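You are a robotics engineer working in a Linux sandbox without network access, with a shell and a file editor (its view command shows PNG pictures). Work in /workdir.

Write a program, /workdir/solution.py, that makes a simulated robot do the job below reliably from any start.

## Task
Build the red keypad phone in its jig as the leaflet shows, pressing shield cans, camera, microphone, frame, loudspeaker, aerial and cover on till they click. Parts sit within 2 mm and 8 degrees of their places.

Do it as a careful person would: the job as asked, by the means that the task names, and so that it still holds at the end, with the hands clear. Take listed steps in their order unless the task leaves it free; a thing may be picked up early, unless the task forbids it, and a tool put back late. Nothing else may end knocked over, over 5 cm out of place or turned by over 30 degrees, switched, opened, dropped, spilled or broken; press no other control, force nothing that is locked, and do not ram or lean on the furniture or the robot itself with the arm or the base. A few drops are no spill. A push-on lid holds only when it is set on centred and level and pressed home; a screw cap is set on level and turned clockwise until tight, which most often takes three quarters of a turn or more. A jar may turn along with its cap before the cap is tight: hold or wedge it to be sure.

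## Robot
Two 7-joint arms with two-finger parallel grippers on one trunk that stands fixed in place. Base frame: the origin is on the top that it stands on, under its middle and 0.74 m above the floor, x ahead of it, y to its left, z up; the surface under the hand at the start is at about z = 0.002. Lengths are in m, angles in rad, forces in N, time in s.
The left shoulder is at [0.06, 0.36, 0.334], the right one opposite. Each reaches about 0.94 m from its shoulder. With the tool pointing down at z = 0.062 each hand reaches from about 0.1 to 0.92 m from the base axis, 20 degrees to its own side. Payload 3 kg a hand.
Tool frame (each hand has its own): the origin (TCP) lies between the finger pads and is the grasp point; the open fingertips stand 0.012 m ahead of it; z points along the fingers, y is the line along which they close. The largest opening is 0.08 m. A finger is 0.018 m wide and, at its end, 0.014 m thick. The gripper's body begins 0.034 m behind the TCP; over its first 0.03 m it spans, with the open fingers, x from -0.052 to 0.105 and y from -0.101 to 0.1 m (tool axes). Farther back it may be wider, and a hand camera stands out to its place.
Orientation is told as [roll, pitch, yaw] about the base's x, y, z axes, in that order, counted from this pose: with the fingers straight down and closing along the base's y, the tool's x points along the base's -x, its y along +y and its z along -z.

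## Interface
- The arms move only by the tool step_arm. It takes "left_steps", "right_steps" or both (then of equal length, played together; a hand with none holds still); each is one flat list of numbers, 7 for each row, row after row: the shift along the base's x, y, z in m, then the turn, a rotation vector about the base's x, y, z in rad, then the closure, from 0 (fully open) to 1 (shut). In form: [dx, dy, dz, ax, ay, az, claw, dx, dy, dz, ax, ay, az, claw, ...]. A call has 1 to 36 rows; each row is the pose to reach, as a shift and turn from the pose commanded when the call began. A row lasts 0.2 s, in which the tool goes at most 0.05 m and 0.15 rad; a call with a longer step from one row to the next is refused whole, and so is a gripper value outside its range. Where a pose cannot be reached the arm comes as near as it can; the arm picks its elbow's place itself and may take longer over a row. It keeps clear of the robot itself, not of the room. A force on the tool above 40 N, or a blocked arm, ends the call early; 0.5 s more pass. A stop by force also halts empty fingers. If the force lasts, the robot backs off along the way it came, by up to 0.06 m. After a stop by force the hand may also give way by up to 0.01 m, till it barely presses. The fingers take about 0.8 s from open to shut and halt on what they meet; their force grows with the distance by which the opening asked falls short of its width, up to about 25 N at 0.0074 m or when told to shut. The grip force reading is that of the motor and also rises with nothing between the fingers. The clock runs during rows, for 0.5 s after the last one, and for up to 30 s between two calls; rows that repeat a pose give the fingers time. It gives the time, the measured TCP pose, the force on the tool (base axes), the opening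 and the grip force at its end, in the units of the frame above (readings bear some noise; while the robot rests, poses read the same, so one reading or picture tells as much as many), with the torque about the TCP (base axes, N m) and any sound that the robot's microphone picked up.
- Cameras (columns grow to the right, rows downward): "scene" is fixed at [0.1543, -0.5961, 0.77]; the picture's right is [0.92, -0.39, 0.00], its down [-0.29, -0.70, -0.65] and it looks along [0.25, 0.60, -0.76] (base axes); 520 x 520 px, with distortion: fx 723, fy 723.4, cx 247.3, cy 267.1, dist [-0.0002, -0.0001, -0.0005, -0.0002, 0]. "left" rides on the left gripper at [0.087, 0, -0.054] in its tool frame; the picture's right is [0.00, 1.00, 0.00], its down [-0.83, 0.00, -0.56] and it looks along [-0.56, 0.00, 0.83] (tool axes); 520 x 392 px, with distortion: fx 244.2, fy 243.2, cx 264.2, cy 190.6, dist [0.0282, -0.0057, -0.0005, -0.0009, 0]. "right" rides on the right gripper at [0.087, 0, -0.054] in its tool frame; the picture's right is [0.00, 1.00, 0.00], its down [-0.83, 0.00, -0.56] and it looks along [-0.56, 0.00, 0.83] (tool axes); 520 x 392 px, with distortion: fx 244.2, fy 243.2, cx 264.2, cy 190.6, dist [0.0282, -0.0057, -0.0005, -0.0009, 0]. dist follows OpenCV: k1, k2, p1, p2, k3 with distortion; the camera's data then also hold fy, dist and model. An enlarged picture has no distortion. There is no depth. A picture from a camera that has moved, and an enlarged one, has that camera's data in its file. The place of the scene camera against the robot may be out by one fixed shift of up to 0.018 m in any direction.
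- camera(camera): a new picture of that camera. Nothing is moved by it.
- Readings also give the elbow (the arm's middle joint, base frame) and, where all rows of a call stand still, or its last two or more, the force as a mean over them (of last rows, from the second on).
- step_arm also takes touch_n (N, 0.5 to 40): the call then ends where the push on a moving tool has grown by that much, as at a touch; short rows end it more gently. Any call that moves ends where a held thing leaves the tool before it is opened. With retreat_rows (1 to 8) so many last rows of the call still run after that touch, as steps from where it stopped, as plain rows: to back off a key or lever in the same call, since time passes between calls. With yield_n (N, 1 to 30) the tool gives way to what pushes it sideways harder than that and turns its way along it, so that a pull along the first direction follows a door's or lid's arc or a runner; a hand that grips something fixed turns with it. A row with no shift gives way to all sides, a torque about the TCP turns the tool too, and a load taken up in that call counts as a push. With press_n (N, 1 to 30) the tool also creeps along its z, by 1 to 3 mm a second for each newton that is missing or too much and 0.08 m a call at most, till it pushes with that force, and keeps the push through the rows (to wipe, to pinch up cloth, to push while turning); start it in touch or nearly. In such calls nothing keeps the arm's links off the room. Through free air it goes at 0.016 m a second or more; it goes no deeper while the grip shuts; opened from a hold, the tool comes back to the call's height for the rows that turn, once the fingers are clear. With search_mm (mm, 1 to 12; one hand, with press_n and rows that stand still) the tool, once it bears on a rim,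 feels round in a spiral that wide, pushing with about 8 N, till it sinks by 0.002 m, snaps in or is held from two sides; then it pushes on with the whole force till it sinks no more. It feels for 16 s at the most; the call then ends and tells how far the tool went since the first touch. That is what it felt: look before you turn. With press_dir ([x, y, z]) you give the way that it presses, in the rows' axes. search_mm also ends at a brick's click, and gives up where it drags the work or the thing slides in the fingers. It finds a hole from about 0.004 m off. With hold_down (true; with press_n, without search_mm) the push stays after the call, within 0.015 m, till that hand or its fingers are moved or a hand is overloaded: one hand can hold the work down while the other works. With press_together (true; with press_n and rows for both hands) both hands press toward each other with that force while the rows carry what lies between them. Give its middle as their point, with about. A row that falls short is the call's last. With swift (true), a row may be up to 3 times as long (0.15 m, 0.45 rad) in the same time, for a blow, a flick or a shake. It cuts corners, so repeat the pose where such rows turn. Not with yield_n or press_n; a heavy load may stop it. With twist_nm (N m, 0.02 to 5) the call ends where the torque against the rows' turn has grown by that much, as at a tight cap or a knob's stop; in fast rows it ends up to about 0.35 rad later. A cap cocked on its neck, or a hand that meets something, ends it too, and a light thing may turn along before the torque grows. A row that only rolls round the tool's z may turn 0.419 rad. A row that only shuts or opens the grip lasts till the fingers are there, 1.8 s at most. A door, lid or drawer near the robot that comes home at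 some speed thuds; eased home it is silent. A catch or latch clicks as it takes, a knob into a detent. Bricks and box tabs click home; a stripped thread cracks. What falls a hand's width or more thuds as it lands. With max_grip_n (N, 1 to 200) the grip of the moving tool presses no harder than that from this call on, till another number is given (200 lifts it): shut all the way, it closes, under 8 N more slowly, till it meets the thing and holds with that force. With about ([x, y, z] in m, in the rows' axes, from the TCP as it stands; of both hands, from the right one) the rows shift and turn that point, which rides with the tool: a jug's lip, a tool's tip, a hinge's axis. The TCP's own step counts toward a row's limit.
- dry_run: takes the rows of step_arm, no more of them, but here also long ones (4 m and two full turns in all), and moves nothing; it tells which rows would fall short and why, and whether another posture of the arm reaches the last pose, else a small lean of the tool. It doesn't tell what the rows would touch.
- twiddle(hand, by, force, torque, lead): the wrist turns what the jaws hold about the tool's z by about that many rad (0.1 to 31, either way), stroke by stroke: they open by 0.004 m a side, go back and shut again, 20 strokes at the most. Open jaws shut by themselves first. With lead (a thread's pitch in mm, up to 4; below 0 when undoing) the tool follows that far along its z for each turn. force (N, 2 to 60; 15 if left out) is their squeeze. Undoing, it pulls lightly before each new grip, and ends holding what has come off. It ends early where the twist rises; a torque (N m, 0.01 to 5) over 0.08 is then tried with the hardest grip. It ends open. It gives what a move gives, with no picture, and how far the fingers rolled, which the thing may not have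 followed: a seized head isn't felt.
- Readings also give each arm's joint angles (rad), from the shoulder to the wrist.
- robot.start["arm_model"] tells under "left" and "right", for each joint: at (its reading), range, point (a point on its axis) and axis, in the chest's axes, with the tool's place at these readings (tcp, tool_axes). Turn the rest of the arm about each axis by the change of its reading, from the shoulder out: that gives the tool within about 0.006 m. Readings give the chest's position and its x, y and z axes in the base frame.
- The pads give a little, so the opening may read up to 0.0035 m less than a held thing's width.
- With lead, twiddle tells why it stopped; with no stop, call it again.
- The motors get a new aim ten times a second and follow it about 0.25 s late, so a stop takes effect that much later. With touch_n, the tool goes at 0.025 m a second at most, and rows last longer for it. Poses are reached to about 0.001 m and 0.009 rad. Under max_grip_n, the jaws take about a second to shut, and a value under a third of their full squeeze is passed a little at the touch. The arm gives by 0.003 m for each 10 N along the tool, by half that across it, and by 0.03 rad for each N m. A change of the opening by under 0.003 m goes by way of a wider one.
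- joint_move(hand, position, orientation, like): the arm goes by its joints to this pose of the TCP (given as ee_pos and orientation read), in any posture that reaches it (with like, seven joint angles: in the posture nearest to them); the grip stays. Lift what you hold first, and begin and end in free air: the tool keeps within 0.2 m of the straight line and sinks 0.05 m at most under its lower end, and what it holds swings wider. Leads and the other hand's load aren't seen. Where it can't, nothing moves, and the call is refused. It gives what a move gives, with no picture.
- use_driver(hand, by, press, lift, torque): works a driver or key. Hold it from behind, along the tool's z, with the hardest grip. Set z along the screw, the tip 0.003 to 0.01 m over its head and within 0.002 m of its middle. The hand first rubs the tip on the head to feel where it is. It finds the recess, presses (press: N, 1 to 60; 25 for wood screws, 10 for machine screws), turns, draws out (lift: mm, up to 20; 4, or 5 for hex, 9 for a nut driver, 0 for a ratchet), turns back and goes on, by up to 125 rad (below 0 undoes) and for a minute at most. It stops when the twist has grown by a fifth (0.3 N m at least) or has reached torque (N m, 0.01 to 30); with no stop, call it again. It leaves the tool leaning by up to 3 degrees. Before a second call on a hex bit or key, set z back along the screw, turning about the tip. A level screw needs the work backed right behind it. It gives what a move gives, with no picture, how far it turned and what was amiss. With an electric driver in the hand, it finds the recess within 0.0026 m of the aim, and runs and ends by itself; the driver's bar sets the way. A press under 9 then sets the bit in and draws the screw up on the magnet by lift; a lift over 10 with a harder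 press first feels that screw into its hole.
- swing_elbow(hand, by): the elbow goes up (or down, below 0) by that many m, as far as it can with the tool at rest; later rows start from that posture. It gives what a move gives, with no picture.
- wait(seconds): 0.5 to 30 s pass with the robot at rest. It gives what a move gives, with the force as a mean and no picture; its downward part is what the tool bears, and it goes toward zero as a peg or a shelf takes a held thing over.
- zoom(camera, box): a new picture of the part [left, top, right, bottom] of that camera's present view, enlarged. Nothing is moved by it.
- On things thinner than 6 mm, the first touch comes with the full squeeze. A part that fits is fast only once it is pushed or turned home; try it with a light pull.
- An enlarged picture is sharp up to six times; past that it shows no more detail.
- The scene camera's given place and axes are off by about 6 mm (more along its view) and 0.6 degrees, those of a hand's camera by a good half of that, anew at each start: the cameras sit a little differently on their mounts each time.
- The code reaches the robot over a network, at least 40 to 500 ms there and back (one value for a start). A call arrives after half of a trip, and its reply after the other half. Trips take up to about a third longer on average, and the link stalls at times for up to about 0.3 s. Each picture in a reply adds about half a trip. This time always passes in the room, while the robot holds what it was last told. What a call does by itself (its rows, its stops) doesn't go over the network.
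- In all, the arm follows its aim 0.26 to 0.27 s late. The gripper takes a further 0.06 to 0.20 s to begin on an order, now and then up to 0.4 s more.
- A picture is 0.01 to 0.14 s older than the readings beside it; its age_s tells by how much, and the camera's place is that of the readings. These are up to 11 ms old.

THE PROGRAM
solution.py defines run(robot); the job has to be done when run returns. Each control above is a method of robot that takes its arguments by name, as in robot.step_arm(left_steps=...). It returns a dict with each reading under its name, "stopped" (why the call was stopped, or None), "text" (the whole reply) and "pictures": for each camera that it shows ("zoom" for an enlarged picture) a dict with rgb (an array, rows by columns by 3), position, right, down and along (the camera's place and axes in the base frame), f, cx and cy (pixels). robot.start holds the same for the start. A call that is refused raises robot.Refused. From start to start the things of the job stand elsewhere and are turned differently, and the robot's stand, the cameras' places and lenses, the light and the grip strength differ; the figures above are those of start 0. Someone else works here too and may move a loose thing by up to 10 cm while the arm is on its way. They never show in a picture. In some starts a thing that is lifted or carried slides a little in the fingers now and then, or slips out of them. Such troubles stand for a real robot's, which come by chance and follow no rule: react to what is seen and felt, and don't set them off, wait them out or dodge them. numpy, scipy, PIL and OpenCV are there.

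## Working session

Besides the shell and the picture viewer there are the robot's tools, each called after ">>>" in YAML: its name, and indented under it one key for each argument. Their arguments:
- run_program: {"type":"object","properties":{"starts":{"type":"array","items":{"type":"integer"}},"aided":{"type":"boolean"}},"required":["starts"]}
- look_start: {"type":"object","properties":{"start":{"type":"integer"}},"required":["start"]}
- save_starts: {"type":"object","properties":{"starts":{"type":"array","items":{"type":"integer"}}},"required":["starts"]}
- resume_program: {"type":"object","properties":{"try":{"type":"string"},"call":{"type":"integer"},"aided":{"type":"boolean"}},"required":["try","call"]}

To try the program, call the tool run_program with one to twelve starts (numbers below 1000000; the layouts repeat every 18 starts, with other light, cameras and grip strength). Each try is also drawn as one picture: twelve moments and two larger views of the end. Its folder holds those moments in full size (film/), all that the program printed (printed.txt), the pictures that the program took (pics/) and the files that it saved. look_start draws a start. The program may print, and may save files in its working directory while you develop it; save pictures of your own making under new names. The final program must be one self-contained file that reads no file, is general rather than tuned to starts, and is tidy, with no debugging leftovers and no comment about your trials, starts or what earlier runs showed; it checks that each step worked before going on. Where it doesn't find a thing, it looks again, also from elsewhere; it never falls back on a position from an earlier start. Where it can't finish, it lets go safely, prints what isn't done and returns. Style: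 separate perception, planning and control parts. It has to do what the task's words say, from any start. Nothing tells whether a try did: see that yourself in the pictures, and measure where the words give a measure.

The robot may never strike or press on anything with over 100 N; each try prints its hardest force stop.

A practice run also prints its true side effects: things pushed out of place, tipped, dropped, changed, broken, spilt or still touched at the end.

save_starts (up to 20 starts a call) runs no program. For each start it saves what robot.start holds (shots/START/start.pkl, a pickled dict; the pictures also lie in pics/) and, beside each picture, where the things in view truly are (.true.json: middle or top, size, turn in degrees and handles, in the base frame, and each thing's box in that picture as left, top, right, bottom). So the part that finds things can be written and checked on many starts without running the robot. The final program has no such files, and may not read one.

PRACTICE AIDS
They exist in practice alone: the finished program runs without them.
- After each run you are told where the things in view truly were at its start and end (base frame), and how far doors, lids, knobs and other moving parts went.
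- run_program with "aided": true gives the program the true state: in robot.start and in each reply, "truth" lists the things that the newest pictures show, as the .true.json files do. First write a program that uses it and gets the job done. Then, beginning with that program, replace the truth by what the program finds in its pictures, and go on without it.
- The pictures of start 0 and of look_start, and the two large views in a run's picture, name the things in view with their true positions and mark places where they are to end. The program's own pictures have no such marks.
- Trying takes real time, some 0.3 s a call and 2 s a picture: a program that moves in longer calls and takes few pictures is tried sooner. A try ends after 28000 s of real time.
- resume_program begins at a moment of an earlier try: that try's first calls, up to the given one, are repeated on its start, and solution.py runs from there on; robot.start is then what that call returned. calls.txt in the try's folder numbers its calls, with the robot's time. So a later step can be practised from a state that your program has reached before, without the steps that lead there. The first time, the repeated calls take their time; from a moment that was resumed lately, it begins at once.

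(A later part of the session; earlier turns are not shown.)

```bash
cd /workdir && sed -n 1,620p solution.py
```

```text
"""Builds the red keypad phone in its jig.

Lengths are in millimetres and angles in radians; only the calls to the robot use metres.
Sections: geometry, part models, perception, planning, control, the job.
"""
import itertools
from dataclasses import dataclass, field, replace

import cv2
import numpy as np
from scipy.ndimage import binary_opening, distance_transform_edt, gaussian_filter1d, label, map_coordinates
from scipy.optimize import least_squares
from scipy.sparse.csgraph import dijkstra
from scipy.spatial import cKDTree
from scipy.spatial.transform import Rotation

# ======================================================================================
# Geometry: poses are 4 x 4 matrices
# ======================================================================================

UP = np.array([0.0, 0.0, 1.0])
FINGERS_DOWN = np.diag([-1.0, 1.0, -1.0, 1.0])


def pose(position=(0, 0, 0), turn=(0, 0, 0)):
    """Pose from a position and a rotation vector."""
    T = np.eye(4)
    T[:3, :3] = cv2.Rodrigues(np.array(turn, float))[0]
    T[:3, 3] = position
    return T


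def flat(x, y, z=0.0, yaw=0.0):
    return pose((x, y, z), (0, 0, yaw))


def inverse(T):
    out = np.eye(4)
    out[:3, :3] = T[:3, :3].T
    out[:3, 3] = -T[:3, :3].T @ T[:3, 3]
    return out


def apply(T, points):
    return np.asarray(points, float) @ T[:3, :3].T + T[:3, 3]


def shifted(T, shift):
    """T moved along the base axes."""
    out = T.copy()
    out[:3, 3] += shift
    return out


def raised(T, height):
    return shifted(T, (0, 0, height))


def at_height(T, z):
    return raised(T, z - T[2, 3])


def rotvec(R):
    return Rotation.from_matrix(R[:3, :3]).as_rotvec()


def yaw_of(T):
    return np.arctan2(T[1, 0] - T[0, 1], T[0, 0] + T[1, 1])


def tilt_of(T):
    return np.arccos(np.clip(T[2, 2], -1, 1))


def roll_pitch_yaw(T):
    yaw = np.arctan2(T[1, 0], T[0, 0])
    rest = flat(0, 0, 0, -yaw) @ T
    return np.array([np.arctan2(-rest[1, 2], rest[1, 1]), np.arctan2(-rest[2, 0], rest[0, 0]), yaw])


def levelled(T):
    return flat(*T[:3, 3], yaw_of(T))


def wrap(angle, period=2 * np.pi):
    return (angle + period / 2) % period - period / 2


def unit(v):
    return v / np.maximum(np.linalg.norm(v, axis=-1, keepdims=True), 1e-12)


def tool_down(x, y, z, yaw):
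    return flat(x, y, z, yaw) @ FINGERS_DOWN


def levelled_tool(T):
    return levelled(T @ FINGERS_DOWN) @ FINGERS_DOWN


def between(A, B, share):
    """Pose on the straight way from A to B."""
    T = pose(turn=share * rotvec(B[:3, :3] @ A[:3, :3].T)) @ A
    T[:3, 3] = A[:3, 3] + share * (B[:3, 3] - A[:3, 3])
    return T


# ======================================================================================
# Part models: flat patches stacked from the bottom up, as seen from above.
# A part's origin is the middle of its underside, and its +y points to the phone's top.
# ======================================================================================


def box(x, y, width, length, radius=0.0):
    """Counter-clockwise outline of a rectangle with rounded corners."""
    outline = []
    for quarter, (sx, sy) in enumerate([(1, 1), (-1, 1), (-1, -1), (1, -1)]):
        for angle in (quarter + np.linspace(0, 1, 7 if radius else 1)) * np.pi / 2:
            outline.append([x + sx * (width / 2 - radius) + radius * np.cos(angle),
                            y + sy * (length / 2 - radius) + radius * np.sin(angle)])
    return np.array(outline)


def disc(x, y, diameter):
    angles = np.linspace(0, 2 * np.pi, 32, endpoint=False)
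    return np.c_[x + diameter / 2 * np.cos(angles), y + diameter / 2 * np.sin(angles)]


@dataclass
class Patch:
    outline: np.ndarray
    z: float
    colour: tuple = None  # None: an opening
    foot: float = None  # the patch tops a block that reaches down to here
    lip: float = None  # height of a recess's edge


def pocket(outer, inner, top, floor, rim_colour, floor_colour):
    """A rim with a chamfered lead-in round a recess."""
    return [Patch(outer, top, rim_colour), Patch(inner, floor, floor_colour, lip=top - 1)]


def log_colour(rgb):
    return np.log(np.asarray(rgb, np.float32) + 20)


class Model:
    """The shape and look of a thing: a height map, sample points on its edges and on its faces."""

    CELL = 0.2

    def __init__(self, patches, symmetry=1):
        self.patches, self.symmetry = patches, symmetry
        corners = np.vstack([p.outline for p in patches])
        self.size = np.r_[np.ptp(corners, axis=0), max(p.z for p in patches)]
        self.radius = np.linalg.norm(corners, axis=1).max()
        self.corner = corners.min(0) - 2
        self.labels = np.full(np.ceil((self.size[1::-1] + 4) / self.CELL).astype(int), -1, np.int32)
        for i, patch in enumerate(patches):
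            cells = np.round((patch.outline - self.corner) / self.CELL * 16).astype(np.int32)
            cv2.fillPoly(self.labels, [cells], i, shift=4)
        self.known = np.array([p.colour is not None for p in patches] + [False])
        self.heights = np.where(self.known, [p.z for p in patches] + [0], -np.inf)
        self.colours = log_colour([p.colour or (0, 0, 0) for p in patches] + [(0, 0, 0)])
        self.points, self.normals, self.contrasts, self.owners = self._edge_samples()
        self.face_points, self.face_owners = self._face_samples()
        self.template = self._template()

    def label_at(self, xy):
        cells = np.round((xy[..., :2] - self.corner) / self.CELL).astype(int)
        cells = np.clip(cells, 0, np.array(self.labels.shape[::-1]) - 1)
        return self.labels[cells[..., 1], cells[..., 0]]

    def height_at(self, xy):
        return self.heights[self.label_at(xy)]

    def _edge_samples(self):
        samples = []
        for i, patch in enumerate(self.patches):
            ring = np.vstack([patch.outline, patch.outline[:1]])
            along = np.r_[0, np.cumsum(np.linalg.norm(np.diff(ring, axis=0), axis=1))]
            count = int(max(12, along[-1] / np.clip(self.radius / 14, 0.5, 2.5)))
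            at = (np.arange(count) + 0.5) * along[-1] / count
            side = np.searchsorted(along, at) - 1
            tangent = unit(ring[side + 1] - ring[side])
            xy = ring[side] + tangent * (at - along[side])[:, None]
            normal = np.c_[tangent[:, 1], -tangent[:, 0]]
            inner, outer = self.label_at(xy - 0.35 * normal), self.label_at(xy + 0.35 * normal)
            contrast = self.colours[i] - self.colours[outer]
            signed = self.known[i] & self.known[outer] & (np.linalg.norm(contrast, axis=1) > 0.4)
            contrast = unit(contrast) * signed[:, None]
            keep = (inner == i) & (outer < i)
            for z in [patch.lip or patch.z] + ([] if patch.foot is None else [patch.foot]):
                rows = np.c_[xy, np.full(count, z), normal, np.zeros(count), contrast, np.full(count, i)]
                samples.append(rows[keep])
        samples = np.vstack(samples)
        return samples[:, :3], samples[:, 3:6], samples[:, 6:9], samples[:, 9].astype(int)

    def _face_samples(self):
        step = self.radius / 22
        xy = np.mgrid[-self.radius:self.radius:step, -self.radius:self.radius:step].reshape(2, -1).T
        labels = self.label_at(xy)
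        keep = self.known[labels]
        for shift in ((1, 0), (0, 1), (-1, 0), (0, -1)):
            keep &= self.label_at(xy + np.array(shift) * max(0.4, step / 3)) == labels
        return np.c_[xy, self.heights[labels]][keep], labels[keep]

    def _template(self):
        """A few edge points with their normals, and a few face points with their colours, for a coarse search."""
        def spread(chosen, count):
            chosen = np.flatnonzero(chosen)
            return chosen[np.unique(np.linspace(0, len(chosen) - 1, count).astype(int))] if len(chosen) else chosen

        upper = np.array([self.patches[i].foot != z for i, z in zip(self.owners, self.points[:, 2])])
        broad = np.array([np.ptp(p.outline, axis=0).min() > self.radius / 20 + 0.45 for p in self.patches])
        marked = (self.contrasts.any(1) | ~self.known[self.owners]) & broad[self.owners]
        edges = np.r_[spread(upper & (self.owners == 0), 36), spread(upper & marked, 24)]
        shades, shade_of = np.unique(self.colours[self.face_owners], axis=0, return_inverse=True)
        shares = np.sqrt(np.bincount(shade_of.ravel()))
        faces = np.concatenate([spread(shade_of.ravel() == i, round(24 * share / shares.sum()))
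                                for i, share in enumerate(shares)])
        return self.points[edges], self.normals[edges], self.face_points[faces], shades, shade_of.ravel()[faces]

    def turned_to(self, T, yaw):
        """Of the poses that look the same as T, the one nearest to the yaw."""
        turn = wrap(yaw - yaw_of(T))
        return T @ flat(0, 0, 0, turn - wrap(turn, 2 * np.pi / self.symmetry) if self.symmetry else turn)

    def rim(self, T):
        """Points round the thing's lower and upper outline."""
        return apply(T, self.points[self.owners == 0])

    def hides(self, points, eye):
        """Whether the thing stands between the points and the eye; all in its own frame."""
        rays = eye - points
        rises = np.array([0.5, 1.0, 1.7, 2.6, 3.8, 5.5, 8.0])[:, None, None]
        probes = points + rays / np.maximum(rays[:, 2:], 1.0) * rises
        return np.any(self.height_at(probes) > probes[..., 2] + 0.3, axis=0)


def face_down(model, underside=()):
    """The model of a part that lies turned over about its y axis, with the patches that its underside bears."""
    body, height = model.patches[0], model.size[2]
    turned = Patch(body.outline[::-1] * [-1, 1], height - body.foot, body.colour, foot=height - body.z)
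    return Model([turned, *underside], model.symmetry)


def on_sides(model):
    """The models of a part that stands on one of its sides, where it is thick enough for that."""
    body, (width, length, _) = model.patches[0], model.size
    sides = {(width, length), (length, width)} if model.symmetry else ()
    return [Model([Patch(box(0, 0, along, body.z), height, body.colour, foot=0)], symmetry=2)
            for along, height in sorted(sides) if body.z > 0.28 * height]


RED, BLACK, GOLD, STEEL = (125, 42, 38), (48, 50, 52), (185, 152, 78), (180, 178, 168)
GREEN, WHITE, CHIP, GLASS = (46, 92, 72), (188, 188, 178), (40, 42, 40), (40, 41, 35)
SIM_HOLDER = Patch(box(0, -21.8, 17, 27, 0.5), 3.3, STEEL)


def jig_model():
    patches = [Patch(box(0, 0, 91.8, 161.8, 6), 9.45, (154, 151, 142))]
    for sx, sy in itertools.product((-1, 1), repeat=2):
        for thickness, top in ((4.6, 12.4), (2.4, 14.5)):
            patches += [Patch(box(sx * (32 - thickness / 2), sy * 58.3, thickness, 12), top, BLACK, foot=10),
                        Patch(box(sx * 21.4, sy * (69 - thickness / 2), 12, thickness), top, BLACK, foot=10)]
    return Model(patches, symmetry=2)


def tray_model(width):
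    return Model([Patch(box(0, 0, width, 146, 8), 4, (150, 155, 155))], symmetry=2)


def shell_model():
    return Model(
        [Patch(box(0, 0, 54, 128, 4.5), 7.2, RED, foot=0.3), Patch(box(0, 0, 50.8, 124.8, 3), 1.2, RED, lip=6.5)]
        + pocket(box(0, 17.1, 47.6, 63.6, 2.5), box(0, 17.1, 43.7, 59.6, 0.8), 4.8, 1.2, RED, RED)
        + pocket(box(0, 54.3, 18.2, 10.2, 2.5), box(0, 54.3, 15.6, 7.6, 1.3), 4.8, 1.2, RED, RED)
        + [Patch(box(0, 18.6, 37.9, 50.8, 0.8), 1.4, GLASS), Patch(box(0, 54.3, 9.6, 1.5, 0.7), 1.3, BLACK),
           Patch(box(0, -38.6, 42.6, 40.7), 0.6)])


def earpiece_model():
    return Model([Patch(box(0, 0, 15, 7, 1), 2.6, BLACK, foot=0), Patch(box(0, 0, 8, 5, 0.6), 2.8, STEEL),
                  Patch(box(-5.7, 0, 1.4, 4), 2.9, GOLD), Patch(box(5.7, 0, 1.4, 4), 2.9, GOLD)], symmetry=2)


def display_model():
    return Model([Patch(box(0, 0, 43, 59, 0.8), 2.4, (142, 140, 130), foot=0),
                  Patch(box(0, 13.2, 26, 9), 2.45, WHITE), Patch(box(0, -19.8, 24, 17.6), 2.45, (160, 105, 48)),
                  Patch(box(0, -24.6, 16, 3.7), 3.2, GOLD)])


def keypad_model():
    domes = [Patch(disc(x, y, 4.3), 4.7, (132, 132, 121)) for x in (-15, 0, 15) for y in (1.7, -4.4, -11, -17.6)]
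    return Model([Patch(box(0, 0, 49.7, 46.8, 3), 4.5, (180, 180, 170), foot=2.4),
                  Patch(box(-17, 14, 9.5, 10.7, 2.5), 4.7, (70, 131, 90)),
                  Patch(box(17, 14, 9.5, 10.7, 2.5), 4.7, (167, 81, 76))] + domes)


def board_model():
    chips = [(-9, 29, 17.7, 13.5, 2.4), (13.5, 29, 8.5, 6.4, 2.4), (-12, 6, 9.2, 9.2, 1.7), (3, 7, 6.2, 7.2, 1.7),
             (-16, -44, 6.1, 6.1, 1.7)]
    contacts = [Patch(box(x, y, 1.3, 4.2), 3.5, GOLD) for x in (-2.5, 0, 2.5) for y in (-18.3, -25.3)]
    return Model(
        [Patch(box(0, 0, 50, 124, 3), 1.0, GREEN, foot=0)]
        + pocket(box(0, 50, 11.4, 11.4, 1.8), box(0, 50, 8.9, 8.9, 0.6), 3.6, 1.0, STEEL, GREEN)
        + pocket(box(14, -53, 9.8, 9.8, 2.2), box(14, -53, 7.5, 7.5, 1.2), 2.5, 1.0, STEEL, GREEN)
        + [Patch(box(-9, 29, 22.1, 18, 1), 2.3, STEEL), Patch(box(-9, 29, 20.6, 16.4, 0.4), 1, GREEN, lip=2.7),
           Patch(box(13.5, 29, 13.1, 10.9, 1), 2.3, STEEL), Patch(box(13.5, 29, 11.6, 9.4, 0.4), 1, GREEN, lip=2.7)]
        + [Patch(box(x, y, w, h), z, CHIP) for x, y, w, h, z in chips]
        + [Patch(box(15, 4.1, 4, 6), 2.1, STEEL), Patch(box(-6.1, -54.9, 8, 6), 2.8, STEEL),
           SIM_HOLDER, Patch(box(0, -21.8, 10.9, 12.8), 3.45, CHIP)] + contacts)


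def can_model(width, length, height):
    holes = [Patch(disc(sx * width / 4, sy * length / 4, 1.05), height, BLACK) for sx in (-1, 1) for sy in (-1, 1)]
    return Model([Patch(box(0, 0, width - 0.15, length - 0.15, 1.2), height - 0.2, STEEL, foot=0)] + holes, symmetry=2)


def microphone_model():
    return Model([Patch(box(0, 0, 7, 7, 0.9), 2.1, (58, 96, 144), foot=0), Patch(disc(0, 0, 4.35), 2.3, GOLD)],
                 symmetry=4)


def camera_model():
    return Model([Patch(box(0, 0, 8.4, 8.4, 0.4), 3.6, BLACK, foot=0), Patch(disc(0, 0, 6.4), 5.6, BLACK),
                  Patch(disc(0, 0, 3.2), 5.7, (40, 60, 95))], symmetry=4)


def frame_model():
    rims = [(box(-15.4, 52.4, 10, 16, 2), box(-15.4, 52.4, 7.8, 13.8, 1), 6.3),
            (box(15, 54, 13, 12, 2), box(15, 54, 10.8, 9.8, 1), 6.3),
            (disc(-8, 26, 27.1), disc(-8, 26, 24.6), 6.4), (disc(14.7, 20, 12.9), disc(14.7, 20, 10.8), 5.5),
            (box(0, -19.1, 43.2, 58.2, 2.5), box(0, -19.1, 40.8, 55.8, 1), 6.4),
            (box(0, -54.7, 42.8, 12, 2), box(0, -54.7, 40.8, 9.9, 1), 5.5)]
    return Model(
        [Patch(box(0, 0, 50, 124, 3), 6.3, BLACK, foot=0.1), Patch(box(0, 0, 47.4, 121.6, 2), 3.8, BLACK, lip=6.9)]
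        + [patch for outer, inner, top in rims for patch in pocket(outer, inner, top, 3.8, BLACK, BLACK)]
        + [Patch(box(0, 50, 12, 12), 3.8), Patch(box(0, -22, 16, 26.1), 3.8),
           Patch(np.array([(8.1, -12.6), (12.1, -9), (8.1, -9)]), 3.85, WHITE)]
        + [Patch(box(x, 6.9, 1.9, 3.8), 4, GOLD) for x in (-15, -11.5, -8)])


def aerial_model():
    bars = [(-10.4, 2.5, 14), (-12, -2.5, 11), (-10.4, 0, 8), (-2, 0, 4.8)]
    posts = [(-16.8, 0, 6), (-7, -1.25, 3.5), (-3.9, 1.25, 3.5)]
    trace = [box(s * x, s * y, w, 1.1) for x, y, w in bars for s in (-1, 1)]
    trace += [box(s * x, s * y, 1.1, h) for x, y, h in posts for s in (-1, 1)]
    return Model([Patch(box(0, 0, 40, 9, 1), 4, BLACK, foot=0)] + [Patch(t, 4.1, (175, 124, 85)) for t in trace],
                 symmetry=2)


def motor_model():
    return Model([Patch(disc(0, 0, 10), 2.8, STEEL, foot=0), Patch(disc(0, 0, 7.2), 3.1, (181, 160, 75))], symmetry=0)


def loudspeaker_model():
    return Model([Patch(disc(0, 0, 24), 4, BLACK, foot=0), Patch(disc(0, 0, 15), 5.3, STEEL)], symmetry=0)


def sim_model():
    outline = np.array([(7.5, -12.5), (7.5, 9.5), (4.5, 12.5), (-7.5, 12.5), (-7.5, -12.5)])
    return Model([Patch(outline, 0.8, (207, 179, 64), foot=0)])


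def torch_model():
    return Model([Patch(box(0, 0, 10, 9, 1), 5.6, WHITE, foot=0), Patch(disc(0, 0, 3), 5.8, (196, 184, 102))],
                 symmetry=2)


def jack_model():
    pads = [Patch(box(x, y, 1.1, 2.2), 5.1, (210, 165, 80)) for x in (-2, 2) for y in (-3, 3)]
    return Model([Patch(box(0, 0, 7, 13, 0.5), 5, (194, 114, 59), foot=0)] + pads, symmetry=2)


def battery_model():
    contacts = [Patch(box(x, 23.6, 2.3, 6.3), 6.6, GOLD) for x in (-15, -11.5, -8)]
    return Model([Patch(box(0, 0, 40, 55, 0.8), 6.5, (48, 70, 104), foot=0),
                  Patch(box(0, 22.5, 38, 8.3), 6.55, WHITE)] + contacts)


def cover_model():
    slots = [Patch(box(-7.8, 26.2 + 3.2 * k, w, 1.2, 0.6), 11.6, BLACK) for k, w in
             ((-2, 12), (-1, 17), (0, 19), (1, 17), (2, 12))]
    return Model([Patch(box(0, 0, 54, 128, 4.5), 10.7, RED, foot=0), Patch(box(0, 50.2, 13, 13, 3), 11.6, BLACK),
                  Patch(disc(15, 54.1, 7), 11.6, WHITE)] + slots)


UNDERSIDES = {  # where they are not plain
    "front shell": [Patch(box(0, 18.6, 37.9, 50.8, 0.8), 7, GLASS), Patch(box(0, 54.3, 9.6, 1.5, 0.7), 7, BLACK),
                    Patch(box(0, -38.6, 42.6, 40.7), 6.9)],
    "display": [Patch(box(0, 0, 39, 51.8), 3.25, GLASS)],
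    "inner frame": [Patch(box(0, 0, 47.4, 121.6, 2), 3.8, BLACK, lip=6.3), Patch(box(0, 50, 12, 12), 3.8),
                    Patch(box(0, -22, 16, 26.1), 3.8)],
}


# ======================================================================================
# The build, in the leaflet's order
# ======================================================================================

MAT_TOP, TRAY_TOP = 2.0, 6.0
CLICK_RISE = 1.5  # a part lies this much higher before it has clicked
ACROSS, ALONG = 0, 1  # the part's axis along which the fingers close


@dataclass
class Grip:
    axis: int
    tip: float  # height of the fingertips over the part's underside
    shifts: tuple = (0,)  # of the fingers along the gripped sides
    squeeze: float = 3.0
    block: Patch = None  # what the fingers close on, if that is not the part's body


@dataclass
class Press:
    spot: tuple  # on the part
    axis: int
    force: float  # the most that it bears, in newtons


@dataclass(eq=False)
class Thing:
    name: str
    model: Model
    rest: float = MAT_TOP  # the usual height of its underside
    pose: np.ndarray = None
    leads: list = field(default_factory=list)  # further places where it may be
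    hauled: bool = False

    @property
    def place(self):
        return self.pose


@dataclass(eq=False)
class Part(Thing):
    host: Thing = None
    seat: tuple = None  # in the host's frame
    fitting_grips: list = None
    press: Press = None
    guises: list = None  # its models as it may lie, face up first
    tray: Thing = None
    handled: bool = False
    placed: bool = False  # let go at its place
    clicked: bool = False
    fitted: bool = False  # seen to be home
    shaken: bool = False  # it may have come loose since
    tries: int = 0
    presses: int = 0  # since it was last set down
    nudges: int = 0
    misses: list = field(default_factory=list)  # where it was last looked for and not seen clearly
    doubts: int = 0  # such looks at the place where it is now thought to be
    failed_grasps: list = field(default_factory=list)

    @property
    def face_up(self):
        return self.model is self.guises[0]

    @property
    def likely_guises(self):
        return self.guises if self.handled or len(self.misses) > 3 else [self.model]

    @property
    def grips(self):
        if self.face_up:
            return self.fitting_grips
        return [Grip(axis, 0.3) for axis in (ACROSS, ALONG) if 6 < self.model.size[axis] < 70]

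    @property
    def place(self):
        """Where it belongs."""
        fitted = isinstance(self.host, Part) and self.host.fitted
        return levelled(self.host.pose if fitted else self.host.place) @ flat(*self.seat)

    @property
    def mouth(self):
        """Where it is let go."""
        return raised(self.place, CLICK_RISE - 0.7 if self.press else 0)


def phone_kit():
    """The jig, the two trays and the parts."""
    jig = Thing("jig", jig_model())
    wide, small = Thing("wide tray", tray_model(236)), Thing("small tray", tray_model(186))
    parts = []

    def add(name, model, tray, host, seat, grips, press=None, on_stand=13.1):
        parts.append(Part(name, model, on_stand if tray else MAT_TOP, host=host, seat=seat, fitting_grips=grips, press=press,
                          guises=[model, face_down(model, UNDERSIDES.get(name, ())), *on_sides(model)], tray=tray))
        return parts[-1]

    spread = (0, -15, 15, -30, 30)
    shell = add("front shell", shell_model(), None, jig, (0, 0, 10), [Grip(ACROSS, 1.5, spread)])
    add("earpiece", earpiece_model(), small, shell, (0, 54.3, 1.7), [Grip(ACROSS, 0.6, (-4.8, 4.8))])
    add("display", display_model(), wide, shell, (0, 17.1, 1.9), [Grip(ALONG, 0.7), Grip(ACROSS, 0.5)])
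    add("keypad", keypad_model(), wide, shell, (0, -38.5, 0.2), [Grip(ACROSS, 2.7), Grip(ALONG, 2.7)])
    board = add("circuit board", board_model(), wide, shell, (0, 0, 5.0), [Grip(ACROSS, -0.5, spread[:3])])
    add("small shield can", can_model(15, 13, 2.6), small, board, (13.5, 29, 1.1),
        [Grip(ALONG, 0.4), Grip(ACROSS, 0.4)], Press((0, 0, 2.4), ALONG, 14), on_stand=11.3)
    add("large shield can", can_model(24, 20, 2.6), None, board, (-9, 29, 1.1),
        [Grip(ALONG, 0.5, (0, -5, 5)), Grip(ACROSS, 0.5, (0, -5, 5))], Press((0, 0, 2.4), ALONG, 14))
    add("microphone", microphone_model(), small, board, (14, -53, 1.1),
        [Grip(ACROSS, 0, (5, -5)), Grip(ALONG, 0, (5, -5))], Press((0, 0, 2.3), ACROSS, 12))
    add("camera", camera_model(), small, board, (0, 50, 1.1),
        [Grip(ACROSS, 1, (5, -5)), Grip(ALONG, 1, (5, -5))], Press((0, 0, 5.7), ACROSS, 12))
    frame = add("inner frame", frame_model(), None, board, (0, 0, 1.1),
                [Grip(ACROSS, 2.5, spread)], Press((0, -1, 3.8), ACROSS, 18))
    add("aerial", aerial_model(), small, frame, (0, -54.4, 4.4),
        [Grip(ALONG, 1.6), Grip(ACROSS, 1.6)], Press((0, 0, 4.1), ACROSS, 5))
    add("vibration motor", motor_model(), small, frame, (14.7, 20, 3.8), [Grip(ALONG, 0.4)])
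    add("loudspeaker", loudspeaker_model(), small, frame, (-8, 26, 3.8),
        [Grip(ALONG, 1.6), Grip(ACROSS, 1.6)], Press((0, 0, 5.3), ALONG, 10))
    add("SIM card", sim_model(), small, frame, (0, -22, 2.6),
        [Grip(ALONG, -1.2, squeeze=2), Grip(ACROSS, -3, squeeze=2)])
    add("torch", torch_model(), small, frame, (15, 54, 3.8), [Grip(ACROSS, 2.8), Grip(ALONG, 2.8)])
    add("earphone jack", jack_model(), small, frame, (-15.4, 52.4, 3.8), [Grip(ACROSS, 2.5), Grip(ALONG, 2.5)])
    add("battery", battery_model(), None, frame, (0, -19.1, 3.8), [Grip(ACROSS, 3.3), Grip(ALONG, 3.3)])
    add("back cover", cover_model(), None, shell, (0, 0, 7.5),
        [Grip(ACROSS, 4, spread)], Press((0, 0, 10.7), ALONG, 25))
    return jig, [wide, small], parts


# ======================================================================================
# Perception: hand cameras
# ======================================================================================

PICTURE = np.array([520, 392])
NOMINAL_FOCAL = 244.0
NOMINAL_MOUNT = np.array([[0, -0.8271, -0.5621, 86.5], [1, 0, 0, 0], [0, -0.5621, 0.8271, -53.7], [0, 0, 0, 1]])
MAT_BLUE = np.array([46, 107, 130])


def is_blue(rgb):
    red, green, blue = np.moveaxis(np.asarray(rgb, np.float32), -1, 0)
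    return (blue > 1.8 * red) & (green > 1.7 * red) & (blue > green) & (blue > 30)


def is_green(rgb):
    red, green, blue = np.moveaxis(np.asarray(rgb, np.float32), -1, 0)
    return (green > 1.35 * red) & (green > 1.08 * blue) & (green > 30)


class Eye:
    """A hand camera: how it sits on its tool, and how its reported place differs from the tool's readings."""

    def __init__(self):
        self.mount = NOMINAL_MOUNT.copy()
        self.focal_gain = 1.0
        self.colour_gain = np.ones(3)
        self.differences, self.blues = [], np.zeros((0, 3))

    def balance(self, rgb):
        """Sets the colour gains by the blue mat, where the picture shows some of it."""
        pixels = rgb[::6, ::6]
        self.blues = np.vstack([self.blues, pixels[is_blue(pixels)]])
        if len(self.blues) > 200:
            self.colour_gain = MAT_BLUE / np.median(self.blues, axis=0)

    def tool_pose(self, picture, reading):
        """The tool's pose from the camera's reported place, which is steadier than the reading."""
        camera = np.eye(4)
        axes = np.array([picture["right"], picture["down"], picture["along"]]).T
        camera[:3, :3], camera[:3, 3] = Rotation.from_matrix(axes).as_matrix(), 1000 * np.array(picture["position"])
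        expected = reading @ NOMINAL_MOUNT
        self.differences.append(np.r_[camera[:3, 3] - expected[:3, 3], rotvec(camera @ inverse(expected))])
        bias = np.mean(self.differences, axis=0)
        camera[:3, :3] = pose(turn=-bias[3:])[:3, :3] @ camera[:3, :3]
        return shifted(camera, -bias[:3]) @ inverse(NOMINAL_MOUNT)


class View:
    """One enlarged picture, with the pose of the tool and the opening of the fingers at the time."""

    def __init__(self, picture, eye, tool, opening):
        self.image = log_colour(picture["rgb"] * eye.colour_gain)
        self.focal, self.centre = picture["f"], np.array([picture["cx"], picture["cy"]])
        self.eye, self.tool, self.opening = eye, tool, opening

    @property
    def camera(self):
        return self.tool @ self.eye.mount

    def project(self, points):
        local = apply(inverse(self.camera), points)
        return local[..., :2] / np.maximum(local[..., 2:], 1.0) * self.focal * self.eye.focal_gain + self.centre

    def pixel_size(self, point):
        return np.linalg.norm(point - self.camera[:3, 3]) / self.focal

    def sees(self, points, margin=3):
        """Whether the points lie in the picture, and not behind a finger."""
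        pixels = self.project(points)
        inside = np.all((pixels > margin) & (pixels < PICTURE - 1 - margin), axis=-1)
        start = self.eye.mount[:3, 3]
        rays = apply(inverse(self.tool), points) - start
        half = self.opening / 2
        for side, (width, thickness, z0, z1) in itertools.product((-1, 1), [(9.5, 15, -12, 12.3), (14, 32, -45, -8)]):
            corners = np.array([[-width, side * (half + 0.6), z0], [width, side * (half + thickness), z1]])
            crossings = (corners.reshape(2, *[1] * (rays.ndim - 1), 3) - start) / (rays + 1e-9)
            enter, leave = crossings.min(0).max(-1), crossings.max(0).min(-1)
            inside &= (enter > leave) | (enter > 0.995)
        return inside

    def sample(self, pixels, blur=0.0):
        image = cv2.GaussianBlur(self.image, (0, 0), blur) if blur > 0.6 else self.image
        return cv2.remap(image, pixels.astype(np.float32), None, cv2.INTER_LINEAR, borderMode=cv2.BORDER_REPLICATE)

    def shows(self, test, points):
        """Whether the points, in rows and columns, are in view and their colour passes the test."""
        return self.sees(points) & test(np.exp(self.sample(self.project(points), 0.8)) - 20)


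# ======================================================================================
# Perception: fitting a model's edges to pictures
# ======================================================================================

LEVEL = np.array([50, 50, 1e-3, 1e-5, 1e-5, 1.0])  # how far a fit may go: shift along and turn about x, y, z
```

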